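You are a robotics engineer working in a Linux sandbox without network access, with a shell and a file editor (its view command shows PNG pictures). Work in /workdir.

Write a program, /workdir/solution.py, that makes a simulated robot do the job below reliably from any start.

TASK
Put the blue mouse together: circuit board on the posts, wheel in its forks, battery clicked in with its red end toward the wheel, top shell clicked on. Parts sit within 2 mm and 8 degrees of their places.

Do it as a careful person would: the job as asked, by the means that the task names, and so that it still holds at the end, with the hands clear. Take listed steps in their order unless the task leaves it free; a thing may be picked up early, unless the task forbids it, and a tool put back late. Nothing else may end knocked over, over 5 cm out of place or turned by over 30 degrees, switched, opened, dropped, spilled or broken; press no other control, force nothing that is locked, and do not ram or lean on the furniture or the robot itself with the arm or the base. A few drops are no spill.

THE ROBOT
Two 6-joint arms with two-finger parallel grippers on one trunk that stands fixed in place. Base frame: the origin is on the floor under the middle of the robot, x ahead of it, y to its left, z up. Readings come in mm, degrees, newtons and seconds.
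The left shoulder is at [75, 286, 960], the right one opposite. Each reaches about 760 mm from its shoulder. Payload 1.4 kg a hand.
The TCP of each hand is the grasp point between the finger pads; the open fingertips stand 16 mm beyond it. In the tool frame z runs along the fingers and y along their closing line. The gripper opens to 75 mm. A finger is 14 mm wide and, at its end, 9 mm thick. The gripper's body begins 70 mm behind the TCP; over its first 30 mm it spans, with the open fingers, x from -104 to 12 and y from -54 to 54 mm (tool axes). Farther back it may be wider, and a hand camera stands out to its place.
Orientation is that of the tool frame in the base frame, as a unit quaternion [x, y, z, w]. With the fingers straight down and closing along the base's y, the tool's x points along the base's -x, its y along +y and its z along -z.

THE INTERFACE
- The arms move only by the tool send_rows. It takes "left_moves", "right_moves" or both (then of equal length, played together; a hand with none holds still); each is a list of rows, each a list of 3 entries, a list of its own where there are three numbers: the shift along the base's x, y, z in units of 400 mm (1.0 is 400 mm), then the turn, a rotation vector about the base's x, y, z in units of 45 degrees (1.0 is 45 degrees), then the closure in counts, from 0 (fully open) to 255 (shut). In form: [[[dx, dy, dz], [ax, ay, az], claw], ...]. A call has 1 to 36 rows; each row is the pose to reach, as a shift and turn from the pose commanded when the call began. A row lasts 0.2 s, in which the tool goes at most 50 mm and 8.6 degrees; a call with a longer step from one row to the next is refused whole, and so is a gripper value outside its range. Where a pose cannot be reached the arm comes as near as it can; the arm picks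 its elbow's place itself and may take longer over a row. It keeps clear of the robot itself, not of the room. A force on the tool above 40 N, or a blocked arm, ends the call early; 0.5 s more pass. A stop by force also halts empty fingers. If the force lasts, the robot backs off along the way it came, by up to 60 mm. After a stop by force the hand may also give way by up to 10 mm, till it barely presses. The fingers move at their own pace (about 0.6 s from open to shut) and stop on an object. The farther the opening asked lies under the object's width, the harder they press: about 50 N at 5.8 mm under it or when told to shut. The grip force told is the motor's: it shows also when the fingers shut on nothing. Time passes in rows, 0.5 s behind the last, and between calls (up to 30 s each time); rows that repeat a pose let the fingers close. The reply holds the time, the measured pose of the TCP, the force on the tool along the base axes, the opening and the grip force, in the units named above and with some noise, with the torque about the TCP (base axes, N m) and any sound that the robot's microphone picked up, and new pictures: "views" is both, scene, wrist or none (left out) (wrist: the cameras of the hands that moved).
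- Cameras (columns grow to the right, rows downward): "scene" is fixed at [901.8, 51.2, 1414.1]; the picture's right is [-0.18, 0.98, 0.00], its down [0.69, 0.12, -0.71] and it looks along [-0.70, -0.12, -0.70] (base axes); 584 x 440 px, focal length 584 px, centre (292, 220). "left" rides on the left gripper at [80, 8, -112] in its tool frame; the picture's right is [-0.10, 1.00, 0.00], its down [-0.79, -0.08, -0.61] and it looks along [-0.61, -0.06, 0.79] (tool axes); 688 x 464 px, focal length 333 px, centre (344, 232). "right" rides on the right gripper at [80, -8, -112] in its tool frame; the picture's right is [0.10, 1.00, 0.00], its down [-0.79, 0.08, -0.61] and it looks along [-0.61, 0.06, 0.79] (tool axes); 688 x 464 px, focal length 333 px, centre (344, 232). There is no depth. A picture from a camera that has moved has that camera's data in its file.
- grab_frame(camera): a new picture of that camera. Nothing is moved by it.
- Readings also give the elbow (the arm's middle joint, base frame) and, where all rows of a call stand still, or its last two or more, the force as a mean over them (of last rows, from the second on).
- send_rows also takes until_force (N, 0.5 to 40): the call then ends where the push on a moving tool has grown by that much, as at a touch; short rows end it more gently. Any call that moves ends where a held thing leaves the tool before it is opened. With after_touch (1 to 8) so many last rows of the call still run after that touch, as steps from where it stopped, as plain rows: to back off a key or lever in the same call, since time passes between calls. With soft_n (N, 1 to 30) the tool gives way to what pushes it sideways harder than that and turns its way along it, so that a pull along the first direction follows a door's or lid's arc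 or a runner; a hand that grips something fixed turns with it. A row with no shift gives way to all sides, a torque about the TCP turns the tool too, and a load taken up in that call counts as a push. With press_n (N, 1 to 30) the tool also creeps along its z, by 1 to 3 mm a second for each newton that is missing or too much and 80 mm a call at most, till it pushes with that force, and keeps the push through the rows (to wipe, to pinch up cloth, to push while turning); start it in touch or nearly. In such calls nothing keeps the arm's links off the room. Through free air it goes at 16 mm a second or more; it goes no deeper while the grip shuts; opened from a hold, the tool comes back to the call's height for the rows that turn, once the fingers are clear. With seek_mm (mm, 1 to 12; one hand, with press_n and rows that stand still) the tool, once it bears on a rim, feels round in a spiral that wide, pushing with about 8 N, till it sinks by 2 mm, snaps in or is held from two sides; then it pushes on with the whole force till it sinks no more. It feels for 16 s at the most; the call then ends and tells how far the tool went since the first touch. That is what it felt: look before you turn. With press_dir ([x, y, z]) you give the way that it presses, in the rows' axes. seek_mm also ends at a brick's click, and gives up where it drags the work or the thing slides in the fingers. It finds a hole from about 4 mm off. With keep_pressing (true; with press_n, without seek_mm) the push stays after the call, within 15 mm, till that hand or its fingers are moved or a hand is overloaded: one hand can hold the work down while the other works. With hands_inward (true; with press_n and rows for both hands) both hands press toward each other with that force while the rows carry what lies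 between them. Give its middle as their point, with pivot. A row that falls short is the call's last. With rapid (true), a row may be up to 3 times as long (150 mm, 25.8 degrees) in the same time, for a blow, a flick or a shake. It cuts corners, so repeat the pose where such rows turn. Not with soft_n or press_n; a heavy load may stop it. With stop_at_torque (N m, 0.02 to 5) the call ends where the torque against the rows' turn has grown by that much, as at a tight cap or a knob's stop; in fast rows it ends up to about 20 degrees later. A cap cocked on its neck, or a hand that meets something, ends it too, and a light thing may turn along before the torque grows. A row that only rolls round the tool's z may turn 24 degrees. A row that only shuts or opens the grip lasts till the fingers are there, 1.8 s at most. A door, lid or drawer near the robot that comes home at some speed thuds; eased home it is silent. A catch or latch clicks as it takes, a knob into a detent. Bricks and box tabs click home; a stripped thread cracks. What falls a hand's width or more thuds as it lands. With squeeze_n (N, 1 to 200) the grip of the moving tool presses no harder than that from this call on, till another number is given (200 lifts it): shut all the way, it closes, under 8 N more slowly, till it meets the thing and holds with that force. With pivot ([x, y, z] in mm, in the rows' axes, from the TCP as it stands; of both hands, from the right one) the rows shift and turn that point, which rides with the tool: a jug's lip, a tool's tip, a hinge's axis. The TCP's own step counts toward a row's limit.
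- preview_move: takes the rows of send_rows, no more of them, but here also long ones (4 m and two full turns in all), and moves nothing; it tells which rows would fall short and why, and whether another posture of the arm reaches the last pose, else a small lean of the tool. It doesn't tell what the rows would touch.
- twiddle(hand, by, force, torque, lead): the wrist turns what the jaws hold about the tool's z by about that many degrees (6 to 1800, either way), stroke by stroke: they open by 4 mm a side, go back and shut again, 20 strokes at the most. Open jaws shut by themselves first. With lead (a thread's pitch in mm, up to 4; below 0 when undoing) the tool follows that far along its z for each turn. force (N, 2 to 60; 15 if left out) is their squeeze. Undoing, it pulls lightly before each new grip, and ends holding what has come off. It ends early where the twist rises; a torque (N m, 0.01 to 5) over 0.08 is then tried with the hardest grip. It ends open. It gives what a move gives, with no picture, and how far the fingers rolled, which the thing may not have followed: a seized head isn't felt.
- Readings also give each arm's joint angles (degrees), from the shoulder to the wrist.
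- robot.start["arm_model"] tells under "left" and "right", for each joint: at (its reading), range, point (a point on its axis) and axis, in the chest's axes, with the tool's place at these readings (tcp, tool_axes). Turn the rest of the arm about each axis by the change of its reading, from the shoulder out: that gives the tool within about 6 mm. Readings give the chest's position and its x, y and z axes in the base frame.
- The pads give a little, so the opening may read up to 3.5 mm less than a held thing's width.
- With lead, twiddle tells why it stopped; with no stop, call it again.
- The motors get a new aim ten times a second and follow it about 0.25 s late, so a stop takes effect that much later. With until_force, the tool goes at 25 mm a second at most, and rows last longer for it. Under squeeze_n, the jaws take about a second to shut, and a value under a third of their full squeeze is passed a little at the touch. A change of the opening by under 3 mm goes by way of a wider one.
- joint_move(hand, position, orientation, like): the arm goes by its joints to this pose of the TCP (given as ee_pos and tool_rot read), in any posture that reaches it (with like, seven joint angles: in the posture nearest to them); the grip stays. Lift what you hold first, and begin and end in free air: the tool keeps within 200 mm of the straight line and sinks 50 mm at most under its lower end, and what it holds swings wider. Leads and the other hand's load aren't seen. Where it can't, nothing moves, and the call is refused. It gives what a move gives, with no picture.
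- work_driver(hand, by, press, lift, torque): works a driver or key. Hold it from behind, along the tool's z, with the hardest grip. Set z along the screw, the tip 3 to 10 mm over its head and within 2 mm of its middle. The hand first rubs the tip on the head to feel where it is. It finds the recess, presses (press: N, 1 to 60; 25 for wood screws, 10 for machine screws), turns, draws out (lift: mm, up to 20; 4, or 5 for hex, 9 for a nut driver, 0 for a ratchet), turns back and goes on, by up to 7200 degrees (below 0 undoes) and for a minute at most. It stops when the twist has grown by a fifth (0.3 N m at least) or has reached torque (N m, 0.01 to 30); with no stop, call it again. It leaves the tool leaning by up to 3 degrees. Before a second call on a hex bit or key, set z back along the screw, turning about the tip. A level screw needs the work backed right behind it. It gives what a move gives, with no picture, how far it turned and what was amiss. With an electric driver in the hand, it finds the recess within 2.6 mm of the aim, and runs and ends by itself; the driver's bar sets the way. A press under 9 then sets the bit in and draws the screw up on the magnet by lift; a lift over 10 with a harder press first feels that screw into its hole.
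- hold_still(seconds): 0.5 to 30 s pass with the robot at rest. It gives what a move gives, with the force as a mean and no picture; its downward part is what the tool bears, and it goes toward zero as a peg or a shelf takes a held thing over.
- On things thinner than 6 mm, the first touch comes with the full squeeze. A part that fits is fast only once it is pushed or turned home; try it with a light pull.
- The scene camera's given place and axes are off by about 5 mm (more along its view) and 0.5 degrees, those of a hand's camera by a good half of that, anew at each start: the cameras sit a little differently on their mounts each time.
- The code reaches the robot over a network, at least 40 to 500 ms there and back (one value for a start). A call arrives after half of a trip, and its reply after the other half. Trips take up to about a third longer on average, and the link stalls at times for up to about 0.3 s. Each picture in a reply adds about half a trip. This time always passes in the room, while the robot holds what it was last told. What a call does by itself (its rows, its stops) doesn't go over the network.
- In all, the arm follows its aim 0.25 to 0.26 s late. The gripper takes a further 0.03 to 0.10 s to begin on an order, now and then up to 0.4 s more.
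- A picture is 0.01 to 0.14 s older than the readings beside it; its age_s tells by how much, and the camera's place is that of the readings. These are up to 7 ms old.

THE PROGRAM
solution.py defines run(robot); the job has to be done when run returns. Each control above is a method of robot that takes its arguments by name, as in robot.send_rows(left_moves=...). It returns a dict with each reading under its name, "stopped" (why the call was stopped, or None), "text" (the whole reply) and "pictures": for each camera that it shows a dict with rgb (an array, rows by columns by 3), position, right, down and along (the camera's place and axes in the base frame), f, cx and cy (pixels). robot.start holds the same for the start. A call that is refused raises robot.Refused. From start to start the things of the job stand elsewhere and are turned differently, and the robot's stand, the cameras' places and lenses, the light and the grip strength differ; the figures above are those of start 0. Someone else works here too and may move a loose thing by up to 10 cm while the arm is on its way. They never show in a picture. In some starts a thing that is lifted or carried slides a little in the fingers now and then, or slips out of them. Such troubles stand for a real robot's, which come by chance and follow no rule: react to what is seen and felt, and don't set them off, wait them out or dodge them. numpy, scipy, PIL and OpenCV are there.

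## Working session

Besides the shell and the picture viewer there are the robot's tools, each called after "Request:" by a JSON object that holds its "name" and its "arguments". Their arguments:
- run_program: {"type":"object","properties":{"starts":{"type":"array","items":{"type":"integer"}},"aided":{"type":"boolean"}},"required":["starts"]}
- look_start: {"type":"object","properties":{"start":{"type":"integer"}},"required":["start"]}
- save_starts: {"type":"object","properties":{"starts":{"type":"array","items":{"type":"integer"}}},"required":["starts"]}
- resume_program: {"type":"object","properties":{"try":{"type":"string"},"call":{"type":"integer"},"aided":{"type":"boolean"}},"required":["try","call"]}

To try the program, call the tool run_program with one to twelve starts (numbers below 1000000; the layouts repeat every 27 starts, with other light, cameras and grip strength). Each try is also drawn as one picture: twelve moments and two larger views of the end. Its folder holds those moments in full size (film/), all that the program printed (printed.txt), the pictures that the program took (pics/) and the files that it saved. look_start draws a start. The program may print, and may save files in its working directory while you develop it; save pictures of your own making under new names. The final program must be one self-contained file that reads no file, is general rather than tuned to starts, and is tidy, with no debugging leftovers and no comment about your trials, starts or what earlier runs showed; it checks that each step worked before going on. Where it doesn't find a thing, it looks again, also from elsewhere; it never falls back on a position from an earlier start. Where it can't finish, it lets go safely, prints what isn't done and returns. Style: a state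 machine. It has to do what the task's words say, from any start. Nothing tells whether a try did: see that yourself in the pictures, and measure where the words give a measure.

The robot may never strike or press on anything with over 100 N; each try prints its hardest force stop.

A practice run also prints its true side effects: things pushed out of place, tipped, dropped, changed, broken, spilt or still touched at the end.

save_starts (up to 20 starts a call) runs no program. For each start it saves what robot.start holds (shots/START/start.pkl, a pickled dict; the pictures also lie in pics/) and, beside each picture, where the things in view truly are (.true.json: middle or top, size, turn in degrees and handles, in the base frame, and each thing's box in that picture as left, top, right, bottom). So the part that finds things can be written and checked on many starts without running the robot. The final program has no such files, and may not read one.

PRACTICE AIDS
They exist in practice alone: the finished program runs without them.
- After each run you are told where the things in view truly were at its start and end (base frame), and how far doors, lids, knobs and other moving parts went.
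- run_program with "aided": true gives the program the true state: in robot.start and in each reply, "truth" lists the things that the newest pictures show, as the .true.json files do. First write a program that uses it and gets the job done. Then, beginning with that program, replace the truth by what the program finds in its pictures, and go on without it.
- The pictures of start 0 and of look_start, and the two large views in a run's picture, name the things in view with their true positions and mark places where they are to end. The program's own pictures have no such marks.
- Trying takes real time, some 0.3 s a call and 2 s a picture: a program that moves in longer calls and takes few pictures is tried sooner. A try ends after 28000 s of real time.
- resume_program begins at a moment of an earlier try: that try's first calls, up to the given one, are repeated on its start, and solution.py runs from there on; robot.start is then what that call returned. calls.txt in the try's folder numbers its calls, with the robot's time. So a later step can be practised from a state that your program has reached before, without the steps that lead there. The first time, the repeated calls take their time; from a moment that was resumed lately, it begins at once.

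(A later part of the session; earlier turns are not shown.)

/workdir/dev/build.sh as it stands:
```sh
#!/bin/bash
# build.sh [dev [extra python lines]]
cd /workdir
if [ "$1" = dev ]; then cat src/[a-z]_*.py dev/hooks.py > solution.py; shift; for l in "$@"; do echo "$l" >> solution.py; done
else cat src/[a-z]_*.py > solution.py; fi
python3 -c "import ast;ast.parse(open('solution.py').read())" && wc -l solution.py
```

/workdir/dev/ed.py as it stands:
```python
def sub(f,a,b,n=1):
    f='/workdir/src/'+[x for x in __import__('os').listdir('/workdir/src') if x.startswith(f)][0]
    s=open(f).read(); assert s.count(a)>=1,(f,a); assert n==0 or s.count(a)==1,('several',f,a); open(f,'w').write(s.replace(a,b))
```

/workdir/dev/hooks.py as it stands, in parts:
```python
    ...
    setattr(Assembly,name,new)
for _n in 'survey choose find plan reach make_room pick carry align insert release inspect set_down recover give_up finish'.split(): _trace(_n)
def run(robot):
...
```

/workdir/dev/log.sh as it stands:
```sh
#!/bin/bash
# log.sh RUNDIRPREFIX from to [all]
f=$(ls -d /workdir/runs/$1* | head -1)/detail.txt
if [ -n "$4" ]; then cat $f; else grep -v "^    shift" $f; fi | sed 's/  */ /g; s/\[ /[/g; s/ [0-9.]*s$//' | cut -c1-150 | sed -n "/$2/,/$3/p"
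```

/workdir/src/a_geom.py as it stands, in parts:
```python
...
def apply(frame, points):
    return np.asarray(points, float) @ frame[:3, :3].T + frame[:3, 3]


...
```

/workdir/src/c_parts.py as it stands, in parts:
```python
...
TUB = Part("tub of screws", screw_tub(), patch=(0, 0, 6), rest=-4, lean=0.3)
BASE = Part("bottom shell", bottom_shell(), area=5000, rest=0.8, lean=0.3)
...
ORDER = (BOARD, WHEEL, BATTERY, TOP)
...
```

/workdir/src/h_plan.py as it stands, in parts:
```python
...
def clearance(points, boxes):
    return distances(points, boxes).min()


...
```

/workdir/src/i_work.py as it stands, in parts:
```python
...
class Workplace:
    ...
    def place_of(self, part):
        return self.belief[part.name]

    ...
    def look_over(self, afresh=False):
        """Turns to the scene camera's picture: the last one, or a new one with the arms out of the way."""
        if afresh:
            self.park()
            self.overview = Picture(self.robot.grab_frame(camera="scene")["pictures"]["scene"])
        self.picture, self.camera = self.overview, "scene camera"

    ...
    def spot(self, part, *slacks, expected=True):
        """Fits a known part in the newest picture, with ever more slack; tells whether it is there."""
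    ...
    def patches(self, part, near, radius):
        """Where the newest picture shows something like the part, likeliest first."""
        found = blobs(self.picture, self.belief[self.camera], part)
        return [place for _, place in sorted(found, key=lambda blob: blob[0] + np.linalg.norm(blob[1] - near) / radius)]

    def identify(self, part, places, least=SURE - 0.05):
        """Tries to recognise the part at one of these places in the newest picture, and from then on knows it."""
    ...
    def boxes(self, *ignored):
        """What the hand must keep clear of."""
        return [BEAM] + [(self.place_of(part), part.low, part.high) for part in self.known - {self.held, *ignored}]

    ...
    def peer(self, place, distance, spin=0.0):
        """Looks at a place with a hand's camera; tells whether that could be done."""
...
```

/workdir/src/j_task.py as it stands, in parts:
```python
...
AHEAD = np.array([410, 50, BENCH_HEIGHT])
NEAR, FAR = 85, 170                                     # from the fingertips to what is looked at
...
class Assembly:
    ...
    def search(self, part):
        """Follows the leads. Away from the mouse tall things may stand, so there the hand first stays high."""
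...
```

```bash
cd /workdir/dev; cat > /tmp/x.py <<'E'
from ed import sub
sub('j','''        work = self.work
        work.look_over()
        work.identify(TUB, work.patches(TUB, AHEAD, 400)[:3], least=0.3)
        self.search(BASE)
        work.look_over()
        work.spot(BASE, expected=False)
        return self.choose
''','''        work = self.work
        self.search(BASE)
        work.look_over()
        work.spot(BASE, expected=False)
        return self.choose if TUB in work.known else self.find_tub

    def find_tub(self):
        """Finds the tall thing beside the mouse, to keep clear of it: in the scene picture, else from the hand."""
        work, home = self.work, self.home

        def places():
            return [place for place in work.patches(TUB, home, 400) if 130 < np.linalg.norm(place - home) < 300][:4]

        if not work.identify(TUB, places(), least=0.5) and work.peer(home, FAR):
            for lead in places()[:2]:
                if work.peer(lead, FAR) and work.identify(TUB, [*places()[:1], lead]):
                    break
        if clearance(apply(work.place_of(BASE), BASE.corners), work.boxes(BASE, *ORDER)[1:]) < 20:
            work.known.discard(TUB)
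        return self.choose
''')
E
PYTHONPATH=. python3 /tmp/x.py; sed -i "s/'survey choose find plan/'survey find_tub choose find plan/" hooks.py; cat ../src/f_belief*; cat ../src/e_arm*
```

```text
# ---------------------------------------------------------------- what is known, and how well

def spreads(shift, angle):
    """A covariance of a pose from its spreads in mm and in degrees."""
    return np.diag(np.r_[np.broadcast_to(shift, 3), np.broadcast_to(angle, 3) * DEG] ** 2)


def adjoint(frame):
    rot = frame[:3, :3]
    return np.block([[rot, np.cross(frame[:3, 3], rot.T).T], [np.zeros((3, 3)), rot]])


class Link:
    """A pose, and how each unknown nudges it."""

    def __init__(self, frame, slopes):
        self.frame, self.slopes = frame, slopes

    def __matmul__(self, other):
        return Link(self.frame @ other.frame, adjoint(inverse(other.frame)) @ self.slopes + other.slopes)

    def inverse(self):
        return Link(inverse(self.frame), -adjoint(self.frame) @ self.slopes)


# An arm's unknowns are six offsets of its joints, four sags under its weight, and six drifts that follow no rule.
DRIFT = slice(10, 16)
DRIFT_SPREAD, DRIFT_SPAN = np.array([0.15, 0.2, 0.2, 0.3, 0.25, 0.3]) * DEG, 60 * DEG
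BENCH_HEIGHT = 764.0


class Belief:
    """A Kalman filter over the arms' errors, the cameras' mounts and the things' poses."""

    def __init__(self, arms, scene_camera, things):
        self.arms = arms
        sizes = {**dict.fromkeys(arms, 16), **{name: 6 for name in
                 ("left camera", "right camera", "scene camera", "bench", *things)}}
        ends = np.cumsum(list(sizes.values()))
        self.blocks = {name: slice(end - size, end) for (name, size), end in zip(sizes.items(), ends)}
        self.cov = np.zeros((ends[-1], ends[-1]))
        self.frames, self.parents, self.errors, self.last_joints = {}, {}, {}, {}
        for side, arm in arms.items():
            self.errors[side], self.last_joints[side] = np.zeros(16), arm.joints
            block = self.blocks[side]
            self.cov[block, block] = np.diag(np.r_[[2.2 * DEG] * 6, [0.6 * DEG] * 4, DRIFT_SPREAD] ** 2)
            self.put(side + " camera", arm.mount, spreads((2.5, 2.5, 4), 0.3), side)
        self.put("scene camera", scene_camera, spreads((4, 4, 7), 0.45))
        self.put("bench", pose(BENCH_HEIGHT * Z), spreads((0, 0, 8), (0.1, 0.1, 0)))

    def put(self, name, frame, cov, parent=None):
        """Starts a thing afresh, relative to its parent."""
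        block = self.blocks[name]
        self.cov[block], self.cov[:, block] = 0, 0
        self.cov[block, block] = cov
        self.frames[name], self.parents[name] = frame, parent

    def loosen(self, name, cov):
        block = self.blocks[name]
        self.cov[block, block] += cov

    def attach(self, name, parent):
        """From now on the thing rides with this parent."""
        link = self.between(parent, name)
        change = np.eye(len(self.cov))
        change[self.blocks[name]] = link.slopes
        self.cov = change @ self.cov @ change.T
        self.frames[name], self.parents[name] = link.frame, parent

    def joint_errors(self, side, joints):
        """How far the true joints are from these readings, and how that depends on the unknowns."""
        slopes = np.c_[np.eye(6), np.eye(6)[:, 1:5] * self.arms[side].loads(joints), np.eye(6)]
        return slopes @ self.errors[side], slopes

    def tool_at(self, side, joints):
        return self.arms[side].forward(joints + self.joint_errors(side, joints)[0])[0]

    def joints_for(self, side, goal, near=None):
        """The joint readings at which the tool truly is at the goal; None if it can't get there."""
        arm = self.arms[side]
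        joints = arm.posture(goal) if near is None else arm.solve(goal, near)
        return None if joints is None else joints - self.joint_errors(side, joints)[0]

    def locate(self, name):
        slopes = np.zeros((6, len(self.cov)))
        if name in self.arms:
            arm = self.arms[name]
            error, inner = self.joint_errors(name, arm.joints)
            frame, outer = arm.forward(arm.joints + error)[:2]
            slopes[:, self.blocks[name]] = outer @ inner
            return Link(frame, slopes)
        slopes[:, self.blocks[name]] = np.eye(6)
        link = Link(self.frames[name], slopes)
        return self.locate(self.parents[name]) @ link if self.parents[name] else link

    def between(self, origin, name):
        return self.locate(origin).inverse() @ self.locate(name)

    def __getitem__(self, name):
        return self.locate(name).frame

    def doubt(self, link):
        return link.slopes @ self.cov @ link.slopes.T

    def advance(self, side):
        """The part of an arm's error that follows no rule changes as the arm moves."""
        joints = self.arms[side].joints
        kept = np.exp(-(np.linalg.norm(joints - self.last_joints[side]) + 0.1 * DEG) / DRIFT_SPAN)
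        rows = np.arange(len(self.cov))[self.blocks[side]][DRIFT]
        self.errors[side][DRIFT] *= kept
        self.cov[rows] *= kept
        self.cov[:, rows] *= kept
        self.cov[rows, rows] += (1 - kept ** 2) * DRIFT_SPREAD ** 2
        self.last_joints[side] = joints

    def absorb(self, origin, name, frame, information, pull=0.0, noise=0.0):
        """Takes in a measured pose of a thing in the origin's axes; pull is the data's slope there."""
        total = np.zeros(len(self.cov))
        for _ in range(3):
            link = self.between(origin, name)
            cross = self.cov @ link.slopes.T
            gain = cross @ np.linalg.inv(information @ (link.slopes @ cross + noise) + np.eye(6))
            step = gain @ (pull - information @ (difference(frame, link.frame) - link.slopes @ total)) - total
            total += step
            for key, block in self.blocks.items():
                if key in self.errors:
                    self.errors[key] += step[block]
                elif key in self.frames:
                    self.frames[key] = nudge(self.frames[key], step[block])
        self.cov = self.cov - gain @ information @ cross.T
        self.cov = (self.cov + self.cov.T) / 2


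# ---------------------------------------------------------------- the arms

JOINTS = [0, 1, 3, 4, 5, 6]
LEVER = np.array([1, 1, 1, 150, 150, 150])
STIFFNESS = np.array([80, 80, 80, 10, 10, 10]) * 1000.0     # of the joints, N mm per radian


class Arm:
    """An arm's kinematics and its moves, all in terms of its own readings."""

    def __init__(self, robot, side):
        self.robot, self.side = robot, side
        start = robot.start
        model = start["arm_model"][side]
        chest = pose(start["chest position"], np.array(start["chest axes"]).T)
        self.zero = np.array(model["at"])[JOINTS] * DEG
        self.limits = np.array(model["range"])[JOINTS].T * DEG
        self.pivots = apply(chest, model["point"])[JOINTS]
        self.axes = unit(np.array(model["axis"])[JOINTS] @ chest[:3, :3].T)
        self.rest = chest @ pose(model["tcp"], Rotation.from_matrix(np.array(model["tool_axes"]).T).as_matrix())
        self.claw, self.snapped, self.adrift = 0, False, False
        self.read(start)
        self.aim = self.forward(self.joints)[0]
        self.mount = inverse(self.aim) @ Picture(start["pictures"][side]).frame

    def forward(self, joints):
        """The tool's pose, how each joint nudges it, and the joints' places and axes."""
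        rot, shift = np.eye(3), np.zeros(3)
        pivots, axes = np.empty((6, 3)), np.empty((6, 3))
        for i in range(6):
            pivots[i], axes[i] = rot @ self.pivots[i] + shift, rot @ self.axes[i]
            rot = rot @ turn(self.axes[i] * (joints[i] - self.zero[i]))
            shift = pivots[i] - rot @ self.pivots[i]
        tool = pose(shift, rot) @ self.rest
        slopes = np.c_[np.cross(axes, tool[:3, 3] - pivots) @ tool[:3, :3], axes @ tool[:3, :3]].T
        return tool, slopes, pivots, axes

    def solve(self, goal, joints):
        """The joint angles for a tool pose, from a guess; None if it is out of reach."""
        for _ in range(25):
            tool, slopes = self.forward(joints)[:2]
            miss, slopes = difference(tool, goal) * LEVER, slopes * LEVER[:, None]
            if np.linalg.norm(miss) < 0.01:
                return joints
            step = np.linalg.solve(slopes.T @ slopes + 4 * np.eye(6), slopes.T @ miss)
            joints = np.clip(joints + step * min(1, 0.5 / np.abs(step).max()), *(self.limits + [[-0.2], [0.2]]))
            joints[2] = max(joints[2], 15 * DEG)
        return None

    def posture(self, goal):
        """Joint angles with the elbow up for a tool pose, from scratch."""
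        toward = goal[:3, 3] - self.pivots[0]
        joints = np.array([np.arctan2(toward[1], toward[0]) * self.axes[0, 2], 0.7, 1.3, 1.0, np.pi / 2, 0])
        tool, slopes = self.forward(joints)[:2]
        joints[5] = heading(inverse(tool) @ goal) * np.sign(slopes[5, 5])
        return self.solve(goal, joints) if abs(joints[5]) < self.limits[1, 5] + 0.4 else None

    def loads(self, joints):
        """The weight's torque on the shoulder, the elbow and the two wrist joints, roughly scaled."""
        tool, _, pivots, axes = self.forward(joints)
        masses = np.array([apply(tool, (-44, 0, -110)), 0.8 * pivots[3], 0.8 * pivots[2]])
        weights = np.array([1, 0.8, 0.8])
        return np.array([np.cross(masses[:n].sum(0) - weights[:n].sum() * pivots[i], -Z) @ axes[i]
                         for i, n in ((1, 3), (2, 2), (3, 1), (4, 1))]) / 300

    def read(self, reply):
        side = self.side
        self.joints = np.array(reply[side + "_joint angles"])[JOINTS] * DEG
        self.sharpen(pose(reply[side + "_ee_pos"], Rotation.from_quat(reply[side + "_tool_rot"]).as_matrix()))
        self.opening = float(reply[side + "_opening"])
        self.force = np.array(reply.get(side + "_mean force", reply[side + "_contact_force"]), float)
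        self.snapped |= any(sound in str(reply.get("heard")) for sound in ("snap", "click"))

    def sharpen(self, tool):
        """Brings the coarsely rounded joint angles in line with a reading of the tool's pose."""
        frame, slopes = self.forward(self.joints)[:2]
        weighted = slopes.T * LEVER ** 2
        self.joints = self.joints + np.linalg.solve(weighted @ slopes + 40 ** 2 * np.eye(6),
                                                    weighted @ difference(frame, tool))

    def send(self, poses):
        """Commands tool poses, one for each row."""
        rows = [[((p[:3, 3] - self.aim[:3, 3]) / 400).tolist(),
                 (turn_vector(p[:3, :3] @ self.aim[:3, :3].T) / (45 * DEG)).tolist(), self.claw] for p in poses]
        reply = self.robot.send_rows(**{self.side + "_moves": rows}, views="none")
        self.read(reply)
        cut_short = reply["stopped"] or "out of reach" in reply["text"]
        self.aim = self.forward(self.joints)[0] if cut_short else poses[-1]
        self.adrift |= bool(cut_short)
        return reply

    def anchor(self):
        """Commands the aim anew, in free air: after a stop the robot's own command is only roughly known."""
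        self.adrift = False
        self.read(self.robot.joint_move(hand=self.side, position=self.aim[:3, 3].tolist(),
                                        orientation=Rotation.from_matrix(self.aim[:3, :3]).as_quat().tolist(),
                                        like=np.insert(self.joints / DEG, 2, 0).tolist()))

    def follow(self, waypoints, pace=35.0):
        """Moves through waypoints in joint space, at most pace mm a row, and rests there."""
        poses, joints = [], self.commanded()
        for goal in waypoints:
            spans = [np.abs(self.forward(at)[1] @ (goal - joints)) for at in (joints, (joints + goal) / 2, goal)]
            count = max(max(np.linalg.norm(s[:3]) / pace, np.linalg.norm(s[3:]) / (7.5 * DEG)) for s in spans)
            poses += [self.forward(at)[0] for at in np.linspace(joints, goal, int(count) + 2)[1:]]
            joints = goal
        poses += poses[-1:] * 3
        replies = []
        while poses and not (replies and replies[-1]["stopped"]):
            count = next((i for i, p in enumerate(poses[:36])
                          if np.linalg.norm(difference(self.aim, p)[3:]) > 150 * DEG), 36)
            replies.append(self.send(poses[:count]))
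            poses = poses[count:]
        return replies[-1]

    def exert(self, force, point):
        """Leads the command so that a point of the tool pushes where it is; both are in the tool's axes."""
        torques = self.forward(self.joints)[1].T @ np.r_[force, np.cross(point, force)]
        return self.follow([self.joints + torques / STIFFNESS], 12)

    def lead(self):
        """How far the command lies beyond the tool."""
        return self.aim[:3, 3] - self.forward(self.joints)[0][:3, 3]

    def commanded(self):
        joints = self.solve(self.aim, self.joints)
        return self.joints if joints is None else joints
```

```bash
cd /workdir/dev; cat > /tmp/x.py <<'E'
from ed import sub
sub('j','work.boxes(BASE, *ORDER)[1:]) < 20','work.boxes(BASE, *ORDER)) < 20')
E
PYTHONPATH=. python3 /tmp/x.py; ./build.sh dev
```

```text
2041 solution.py
```

Request:
{"name": "run_program", "arguments": {"starts": [9009,5005,8008,1]}}

```text
start 9009: the program ran to its end; ended at 294 s after 179 calls; force stops 0; side effects: none; picture: runs/038_start9009/film.png
truly, at the start (base frame, mm): mouse circuit board middle [376.0, 88.0, 780.0], turned -143.0 degrees; orange scroll wheel middle [456.0, 159.0, 777.0], turned -45.0 degrees; mouse battery middle [531.0, 34.0, 771.0], turned -45.0 degrees; blue top shell middle [576.0, -10.0, 778.0], turned -45.0 degrees; mouse bottom shell middle [481.0, 85.0, 772.0], turned -45.0 degrees; shallow service tray middle [484.0, 82.0, 770.0], turned -45.0 degrees; yellow screwdriver middle [377.0, 375.0, 766.0], turned 129.0 degrees; screw tub middle [570.0, 262.0, 787.0], turned -45.0 degrees; bench drawer middle [463.0, 159.0, 661.0], slid to 0.0 (shut 0.0, open 300.0); smartphone middle [457.0,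 395.0, 764.0], turned -55.0 degrees; green screwdriver middle [368.0, 528.0, 771.0], turned 43.0 degrees; eraser middle [459.0, 485.0, 764.0], turned -43.0 degrees; memory stick middle [609.0, 415.0, 823.0], turned -130.0 degrees; memory stick middle [639.0, 388.0, 827.0], turned 52.0 degrees; memory stick middle [621.0, 417.0, 820.0], turned 51.0 degrees
truly, at the end (base frame, mm): orange scroll wheel middle [506.0, 110.0, 785.0], turned -45.0 degrees; blue top shell middle [482.0, 86.0, 786.0], turned -45.0 degrees; screw tub middle [570.0, 262.0, 787.0], turned -45.0 degrees; keyboard tray middle [91.0, 515.0, 653.0], slid to 0.0 (shut 0.0, open 240.0); mouse bottom shell middle [482.0, 86.0, 772.0], turned -45.0 degrees; shallow service tray middle [484.0, 82.0, 770.0], turned -45.0 degrees; bench drawer middle [463.0, 159.0, 661.0], slid to 0.0 (shut 0.0, open 300.0)
truly, parts that move: bench drawer slides from 0 (shut) to 300 (open) mm: 0 at the start, 0 to 0 on the way, 0 at the end; keyboard tray slides from 0 (shut) to 240 (open) mm: 0 at the start, 0 to 0 on the way, 0 at the end; Enter key slides from 0 (shut) to 4 (open) mm: -0 at the start, -0 to -0 on the way, -0 at the end
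The mouse is put together.
END calls 179 t=294 cpu=34

start 5005: the program ran to its end; ended at 285 s after 184 calls; force stops 0; side effects: none; picture: runs/038_start5005/film.png
truly, at the start (base frame, mm): mouse circuit board middle [360.0, 66.0, 775.0], turned -50.0 degrees; orange scroll wheel middle [421.0, 195.0, 777.0], turned -45.0 degrees; mouse battery middle [496.0, 70.0, 771.0], turned -45.0 degrees; blue top shell middle [541.0, 25.0, 778.0], turned -45.0 degrees; mouse bottom shell middle [445.0, 120.0, 772.0], turned -45.0 degrees; shallow service tray middle [449.0, 117.0, 770.0], turned -45.0 degrees; yellow screwdriver middle [342.0, 410.0, 766.0], turned 129.0 degrees; 8 mm case screw middle [526.0, 282.0, 773.0], turned -108.0 degrees; screw tub middle [534.0, 297.0, 787.0], turned -45.0 degrees; 8 mm case screw middle [537.0, 292.0, 773.0], turned 155.0 degrees; smartphone middle [422.0, 431.0, 764.0], turned -55.0 degrees; bench drawer middle [428.0, 195.0, 661.0], slid to 0.0 (shut 0.0, open 300.0); memory stick middle [574.0, 451.0, 823.0], turned -130.0 degrees; memory stick middle [604.0, 423.0, 827.0], turned 52.0 degrees; memory stick middle [586.0, 453.0, 820.0], turned 51.0 degrees; eraser middle [424.0, 521.0, 764.0], turned -43.0 degrees
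truly, at the end (base frame, mm): mouse circuit board middle [465.0, 138.0, 779.0], turned -45.0 degrees; orange scroll wheel middle [469.0, 142.0, 785.0], turned -45.0 degrees; blue top shell middle [445.0, 119.0, 786.0], turned -45.0 degrees; yellow screwdriver middle [342.0, 410.0, 766.0], turned 129.0 degrees; screw tub middle [534.0, 297.0, 787.0], turned -45.0 degrees; mouse bottom shell middle [445.0, 119.0, 772.0], turned -45.0 degrees; shallow service tray middle [449.0, 117.0, 770.0], turned -45.0 degrees; bench drawer middle [428.0, 195.0, 661.0], slid to 0.0 (shut 0.0, open 300.0)
truly, parts that move: bench drawer slides from 0 (shut) to 300 (open) mm: 0 at the start, 0 to 0 on the way, 0 at the end
The mouse is put together.
END calls 184 t=285 cpu=32

start 8008: the program ran to its end; ended at 557 s after 346 calls; force stops 0; side effects: none; picture: runs/038_start8008/film.png
truly, at the start (base frame, mm): mouse circuit board middle [310.0, 29.0, 778.0], turned 27.0 degrees; orange scroll wheel middle [386.0, 89.0, 777.0], turned -45.0 degrees; mouse battery middle [461.0, -36.0, 771.0], turned -45.0 degrees; blue top shell middle [506.0, -81.0, 778.0], turned -45.0 degrees; mouse bottom shell middle [410.0, 14.0, 772.0], turned -45.0 degrees; shallow service tray middle [414.0, 11.0, 770.0], turned -45.0 degrees; 8 mm case screw middle [453.0, 193.0, 769.0], turned -135.0 degrees; 6 mm case screw middle [464.0, 171.0, 767.0], turned -145.0 degrees; 8 mm case screw middle [477.0, 153.0, 767.0], turned 60.0 degrees; 8 mm case screw middle [482.0, 158.0, 767.0], turned -108.0 degrees; yellow screwdriver middle [307.0, 304.0, 766.0], turned 129.0 degrees; 8 mm case screw middle [482.0, 180.0, 772.0], turned 153.0 degrees; 8 mm case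 screw middle [491.0, 176.0, 773.0], turned -108.0 degrees; 6 mm case screw middle [466.0, 212.0, 767.0], turned 51.0 degrees; 8 mm case screw middle [494.0, 179.0, 772.0], turned -133.0 degrees; screw tub middle [499.0, 191.0, 787.0], turned -45.0 degrees
truly, at the end (base frame, mm): mouse circuit board middle [429.0, 28.0, 779.0], turned -45.0 degrees; orange scroll wheel middle [433.0, 32.0, 785.0], turned -45.0 degrees; mouse battery middle [394.0, -8.0, 774.0], turned -45.0 degrees; blue top shell middle [410.0, 8.0, 786.0], turned -44.0 degrees; green screwdriver middle [297.0, 457.0, 771.0], turned 43.0 degrees; yellow screwdriver middle [307.0, 304.0, 766.0], turned 129.0 degrees; smartphone middle [387.0, 325.0, 764.0], turned -55.0 degrees; eraser middle [389.0, 415.0, 764.0], turned -43.0 degrees; wired mouse middle [462.0, 417.0, 779.0], turned -57.0 degrees; memory stick middle [538.0, 345.0, 823.0], turned -130.0 degrees; memory stick middle [551.0, 346.0, 820.0], turned 51.0 degrees; 8 mm case screw middle [453.0, 193.0, 769.0], turned -135.0 degrees; 6 mm case screw middle [466.0, 212.0, 767.0], turned 51.0 degrees; memory stick middle [553.0, 361.0, 817.0], turned -124.0 degrees; 6 mm case screw middle [488.0, 244.0, 767.0], turned 36.0 degrees; 6 mm case screw middle [481.0, 217.0, 767.0], turned -83.0 degrees
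truly, parts that move: bench drawer slides from 0 (shut) to 300 (open) mm: 0 at the start, 0 to 0 on the way, 0 at the end
Setback with the circuit board: it has stopped 5 mm above its seat.
Setback with the circuit board: it has stopped 4 mm above its seat.
Setback with the circuit board: it has stopped 4 mm above its seat.
Setback with the circuit board: it has stopped 4 mm above its seat.
Setback with the circuit board: it has stopped 5 mm above its seat.
Setback with the circuit board: it has stopped 4 mm above its seat.
The mouse is put together.
END calls 346 t=557 cpu=80

start 1: the program ran to its end; ended at 345 s after 206 calls; force stops 0; side effects: none; picture: runs/038_start1/film.png
truly, at the start (base frame, mm): mouse circuit board middle [459.0, 96.0, 777.0], turned -155.0 degrees; orange scroll wheel middle [456.0, 18.0, 777.0], turned -45.0 degrees; mouse battery middle [532.0, -107.0, 771.0], turned -45.0 degrees; blue top shell middle [576.0, -152.0, 778.0], turned -45.0 degrees; mouse bottom shell middle [481.0, -56.0, 772.0], turned -45.0 degrees; shallow service tray middle [484.0, -60.0, 770.0], turned -45.0 degrees; yellow screwdriver middle [377.0, 234.0, 766.0], turned 129.0 degrees; green screwdriver middle [368.0, 386.0, 771.0], turned 43.0 degrees; smartphone middle [457.0, 254.0, 764.0], turned -55.0 degrees; 8 mm case screw middle [523.0, 122.0, 769.0], turned -135.0 degrees; 6 mm case screw middle [524.0, 141.0, 767.0], turned 114.0 degrees; 6 mm case screw middle [535.0, 100.0, 767.0], turned -145.0 degrees; 6 mm case screw middle [538.0, 117.0, 767.0], turned -123.0 degrees; 6 mm case screw middle [537.0, 142.0, 767.0], turned 51.0 degrees; 6 mm case screw middle [539.0, 127.0, 768.0], turned 48.0 degrees; 6 mm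 case screw middle [545.0, 129.0, 767.0], turned 2.0 degrees
truly, at the end (base frame, mm): mouse circuit board middle [497.0, -36.0, 779.0], turned -45.0 degrees; orange scroll wheel middle [501.0, -32.0, 785.0], turned -44.0 degrees; mouse battery middle [462.0, -71.0, 775.0], turned -45.0 degrees; blue top shell middle [478.0, -56.0, 786.0], turned -45.0 degrees; green screwdriver middle [368.0, 386.0, 771.0], turned 43.0 degrees; yellow screwdriver middle [377.0, 234.0, 766.0], turned 129.0 degrees; smartphone middle [457.0, 254.0, 764.0], turned -55.0 degrees; memory stick middle [609.0, 274.0, 823.0], turned -130.0 degrees; memory stick middle [624.0, 290.0, 817.0], turned -124.0 degrees; 6 mm case screw middle [524.0, 141.0, 767.0], turned 114.0 degrees; memory stick middle [621.0, 276.0, 820.0], turned 51.0 degrees; memory stick middle [631.0, 298.0, 814.0], turned -124.0 degrees; 6 mm case screw middle [537.0, 142.0, 767.0], turned 51.0 degrees; memory stick middle [638.0, 307.0, 812.0], turned -124.0 degrees; 8 mm case screw middle [523.0, 122.0, 769.0], turned -135.0 degrees; 6 mm case screw middle [552.0, 147.0, 767.0], turned -83.0 degrees
truly, parts that move: bench drawer slides from 0 (shut) to 300 (open) mm: 0 at the start, 0 to 0 on the way, 0 at the end
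The mouse is put together.
END calls 206 t=345 cpu=59
```

```bash
cd /workdir; for s in 9009 5005 8008 1; do echo $s; dev/log.sh 038_start$s/ '== find_tub' '== choose' 2>/dev/null| head -14; done; dev/log.sh 038_start8008 '== plan circuit' '== release' | grep -v "look #\|exert\|travel" | head -120
```

```text
9009
5005
8008
1
== plan circuit board #7 t=16 cpu=8
== reach circuit board #7 t=16 cpu=8 ('left', (0, 6, 10.8), 0, False, 1, 0, 0, '')
 grip #8 27.2 -> 27.0 0.1 F [0.5 -0.9 -0. ]
 bottom shell ok *0.58 s1.0 d1.5 n697 [416. 12.3 766. ]
 circuit board ok *0.71 s1.6 d1.0 n417 [-80.9 -90.6 -1.7 -10.6 8.4 71.7]
 circuit board ok *0.70 s1.8 d1.1 n425 [-80.9 -90.6 -1.5 -10.4 8.3 71.7]
 circuit board ok *0.66 s2.1 d1.2 n431 [-81. -90.6 -1.4 -10.4 8.5 71.7]
== pick circuit board #16 t=30 cpu=9
 grip #17 0.0 -> 14.2 57.8 F [1.4 -0.1 1.3]
 circuit board ok *0.77 s1.2 d1.9 n357 [-81. -92.2 28.4 -9.6 8.3 71.6]
== carry circuit board #19 t=34 cpu=9
 circuit board ok *0.68 s1.1 d1.1 n344 [1.7 -3.1 45.4 -0.5 -0.2 -0. ]
 bottom shell ok *0.55 s0.8 d1.9 n481 | 0.55 s0.6 d1.9 n484 | 0.56 s0.4 d1.9 n492 [415.5 11.3 765.3]
== align circuit board #21 t=38 cpu=10
 circuit board ok *0.55 s0.5 d0.4 n344 | 0.58 s0.5 d2.2 n340 [0.9 0.5 26. -0.6 -1. 0. ]
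 bottom shell ok *0.57 s0.8 d0.6 n447 | 0.57 s0.3 d0.6 n449 | 0.57 s0.2 d0.5 n447 [415.6 11.2 765. ]
 circuit board ok *0.47 s0.7 d0.1 n340 | 0.49 s0.3 d0.7 n344 [1.1 0.9 11.4 -0.9 -0.8 0.1]
 bottom shell ok *0.49 s0.6 d0.4 n512 | 0.50 s0.4 d0.4 n514 | 0.49 s0.1 d0.4 n515 [415.7 11. 765.1]
== insert circuit board #32 t=58 cpu=16
Setback with the circuit board: it has stopped 5 mm above its seat.
== recover circuit board #43 t=74 cpu=16
== carry circuit board #44 t=76 cpu=16
 circuit board ok *0.70 s0.6 d0.2 n341 [1.7 0.5 46.5 -0.2 -0.3 -0.2]
 bottom shell ok *0.57 s2.2 d1.9 n430 | 0.57 s0.7 d1.9 n432 | 0.57 s0.4 d1.8 n428 [415.7 11.3 764.7]
== align circuit board #46 t=77 cpu=17
 circuit board ok *0.56 s0.5 d0.2 n338 | 0.57 s0.4 d1.4 n344 [-0.5 -0.6 23.2 -0.1 -0.1 -0.1]
 bottom shell ok *0.58 s1.1 d0.8 n455 | 0.58 s0.6 d0.8 n453 | 0.58 s0.2 d0.7 n455 [415.5 11.3 765. ]
 circuit board ok *0.46 s0.8 d0.1 n342 | 0.49 s0.4 d1.2 n341 [1.4 -0.3 13.5 -0.4 -0.6 0. ]
 bottom shell ok *0.53 s0.8 d0.4 n513 | 0.53 s0.3 d0.4 n513 | 0.53 s0.1 d0.5 n514 [415.6 11.2 764.9]
== insert circuit board #56 t=95 cpu=22
Setback with the circuit board: it has stopped 4 mm above its seat.
== recover circuit board #65 t=108 cpu=22
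== carry circuit board #66 t=110 cpu=22
 circuit board ok *0.71 s1.0 d0.4 n349 [-1.6 0.3 40.9 0. 0.5 -0. ]
 bottom shell ok *0.56 s1.4 d1.0 n424 | 0.57 s0.5 d1.0 n423 | 0.57 s0.3 d1.0 n416 [415.7 11.1 765.3]
== align circuit board #68 t=112 cpu=23
 circuit board ok *0.56 s0.7 d0.5 n347 | 0.58 s0.4 d1.7 n347 [-0.7 -0.1 24.3 0. -0.3 -0.1]
 bottom shell ok *0.57 s0.8 d0.5 n451 | 0.57 s0.4 d0.5 n450 | 0.58 s0.2 d0.5 n445 [415.7 11. 765.3]
 circuit board ok *0.46 s0.7 d0.1 n346 | 0.49 s0.4 d1.2 n348 [-0.6 0.1 13.3 -0.3 -0.3 -0.2]
 bottom shell ok *0.53 s0.9 d0.6 n490 | 0.53 s0.6 d0.6 n490 | 0.53 s0.1 d0.7 n490 [415.8 11. 765.2]
== insert circuit board #76 t=124 cpu=28
Setback with the circuit board: it has stopped 4 mm above its seat.
== recover circuit board #86 t=142 cpu=28
== carry circuit board #87 t=143 cpu=28
 circuit board ok *0.74 s0.5 d0.2 n339 [0.4 -0.5 46.5 -0.3 0.2 -0.2]
 bottom shell ok *0.55 s1.6 d1.4 n428 | 0.55 s0.5 d1.3 n431 | 0.55 s0.3 d1.3 n432 [415.8 11.1 765. ]
== align circuit board #89 t=145 cpu=29
 circuit board ok *0.57 s0.5 d0.3 n342 | 0.59 s0.5 d1.8 n338 [1.6 -0.2 25.2 -0.2 -0.1 -0.2]
 bottom shell ok *0.55 s1.2 d0.9 n476 | 0.55 s0.5 d0.9 n476 | 0.55 s0.2 d0.9 n473 [415.8 11.1 765.1]
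 circuit board ok *0.48 s0.7 d0.0 n337 | 0.49 s0.2 d0.8 n347 [1.8 0.2 14.3 -0.4 -0.3 -0.1]
 bottom shell ok *0.54 s0.5 d0.4 n520 | 0.53 s0.4 d0.4 n521 | 0.53 s0.1 d0.5 n521 [415.9 11. 765.1]
== insert circuit board #98 t=161 cpu=33
Setback with the circuit board: it has stopped 4 mm above its seat.
== recover circuit board #107 t=174 cpu=33
== carry circuit board #108 t=176 cpu=33
 circuit board ok *0.72 s0.5 d0.1 n346 [0.8 0.7 44.4 -0.3 0.1 -0.1]
 bottom shell ok *0.56 s1.0 d0.7 n420 | 0.56 s0.4 d0.7 n418 | 0.56 s0.2 d0.7 n417 [415.9 10.9 765.4]
== align circuit board #110 t=178 cpu=34
 circuit board ok *0.57 s0.6 d0.4 n341 | 0.59 s0.4 d1.6 n340 [0.6 0.6 24.4 -0.3 -0.1 -0.1]
 bottom shell ok *0.58 s0.7 d0.3 n459 | 0.58 s0.5 d0.3 n455 | 0.58 s0.1 d0.3 n456 [415.8 11. 765.3]
 circuit board ok *0.47 s0.5 d0.1 n336 | 0.47 s0.2 d0.5 n345 [0.9 1.2 12.7 -0.4 -0.1 -0. ]
 bottom shell ok *0.51 s0.6 d0.3 n511 | 0.50 s0.4 d0.3 n508 | 0.50 s0.1 d0.2 n510 [415.9 10.9 765.3]
== insert circuit board #118 t=193 cpu=39
Setback with the circuit board: it has stopped 5 mm above its seat.
== recover circuit board #129 t=209 cpu=39
== carry circuit board #130 t=211 cpu=39
 circuit board ok *0.68 s0.6 d0.2 n344 [0.2 1.3 43.5 -0.2 0.5 0. ]
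 bottom shell ok *0.54 s2.3 d1.9 n414 | 0.54 s0.6 d1.9 n407 | 0.54 s0.4 d1.9 n420 [415.9 10.9 765.4]
== align circuit board #132 t=212 cpu=40
 circuit board ok *0.57 s0.6 d0.4 n346 | 0.59 s0.4 d1.6 n341 [0.6 -0.2 24.9 -0.1 -0.1 -0.1]
 bottom shell ok *0.58 s1.4 d1.0 n461 | 0.58 s0.7 d1.1 n453 | 0.58 s0.3 d1.1 n454 [415.9 10.9 765.4]
 circuit board ok *0.48 s0.6 d0.1 n334 | 0.47 s0.2 d0.2 n342 [0.3 0.5 11.5 -0.3 -0. -0. ]
 bottom shell ok *0.48 s0.5 d0.2 n509 | 0.49 s0.2 d0.2 n508 | 0.49 s0.1 d0.3 n508 [415.9 10.9 765.5]
== insert circuit board #143 t=233 cpu=46
Setback with the circuit board: it has stopped 4 mm above its seat.
== recover circuit board #153 t=247 cpu=46
== carry circuit board #154 t=249 cpu=47
== set_down circuit board #156 t=258 cpu=47
 circuit board ok *0.78 s1.0 d0.5 n345 [-124. 6.6 41.1 1.3 -0.1 -175.5]
 grip #169 27.2 -> 27.2 0.1 F [-0.7 0.2 0.3]
== choose circuit board #170 t=277 cpu=47
== find circuit board #170 t=277 cpu=47
 recognise circuit board [350.8 129.3 773.2] 0.75 n337 [349.9 121.7 761.2]
 circuit board ok *0.75 s1.3 d6.7 n330 [-124. 4.5 -7.7 -0.6 -1. -175.8]
 bottom shell ok *0.60 s1.6 d4.0 n431 [416. 10.2 764.9]
 tub of screws NO 0.17 s3.4 d4.5 n389 [501. 188.2 759.9]
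 wheel ok 0.37 s4.1 d3.2 n75 | *0.57 s0.7 d3.5 n74 [-71.1 2.4 -10.8 -0. 0.5 0.3]
== plan circuit board #172 t=282 cpu=49
== reach circuit board #172 t=282 cpu=49 ('left', (0, 6, 10.8), 0, False, -1, 0, 0, '')
 grip #173 27.2 -> 27.0 0.1 F [0.8 -0.4 0.5]
 bottom shell ok *0.65 s1.8 d2.6 n848 [415.8 8.9 764. ]
 circuit board ok *0.78 s1.4 d1.4 n403 [-128.2 6.5 -6.4 -1.1 -0.6 -175.7]
 circuit board ok *0.78 s0.8 d0.6 n435 [-128.2 6.4 -6.5 -1. -0.2 -175.6]
 circuit board ok *0.68 s1.2 d0.7 n446 [-128.2 6.4 -6.6 -0.8 0.1 -175.5]
== pick circuit board #181 t=297 cpu=50
 grip #182 0.0 -> 13.8 58.0 F [0.6 -0.2 1.4]
 circuit board ok *0.70 s0.7 d0.8 n390 [-130.8 5.8 23.3 -1. 0.7 -175.7]
== carry circuit board #184 t=301 cpu=51
 circuit board ok *0.70 s0.3 d0.1 n392 [2.6 -1.7 46.7 0.2 -0.6 -0.1]
 bottom shell ok *0.57 s1.3 d2.4 n577 | 0.57 s0.7 d2.3 n581 | 0.58 s0.5 d2.3 n579 [416. 9. 764.2]
== align circuit board #187 t=308 cpu=52
 circuit board ok *0.60 s0.4 d0.3 n395 [0.5 0.1 24.3 -0. -0.6 -0.2]
 bottom shell ok *0.58 s1.5 d0.9 n660 | 0.58 s0.8 d0.9 n660 | 0.57 s0.4 d0.8 n672 [416.2 9.1 764.1]
 circuit board ok *0.55 s0.4 d0.3 n397 | 0.55 s0.1 d0.3 n386 [-0.4 -0.6 15.1 0.1 -0.5 -0.4]
 bottom shell ok *0.58 s1.2 d0.4 n716 | 0.58 s1.0 d0.4 n724 | 0.57 s0.4 d0.3 n736 [416.3 9.1 764. ]
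== insert circuit board #196 t=323 cpu=55
== release circuit board #205 t=336 cpu=55
```

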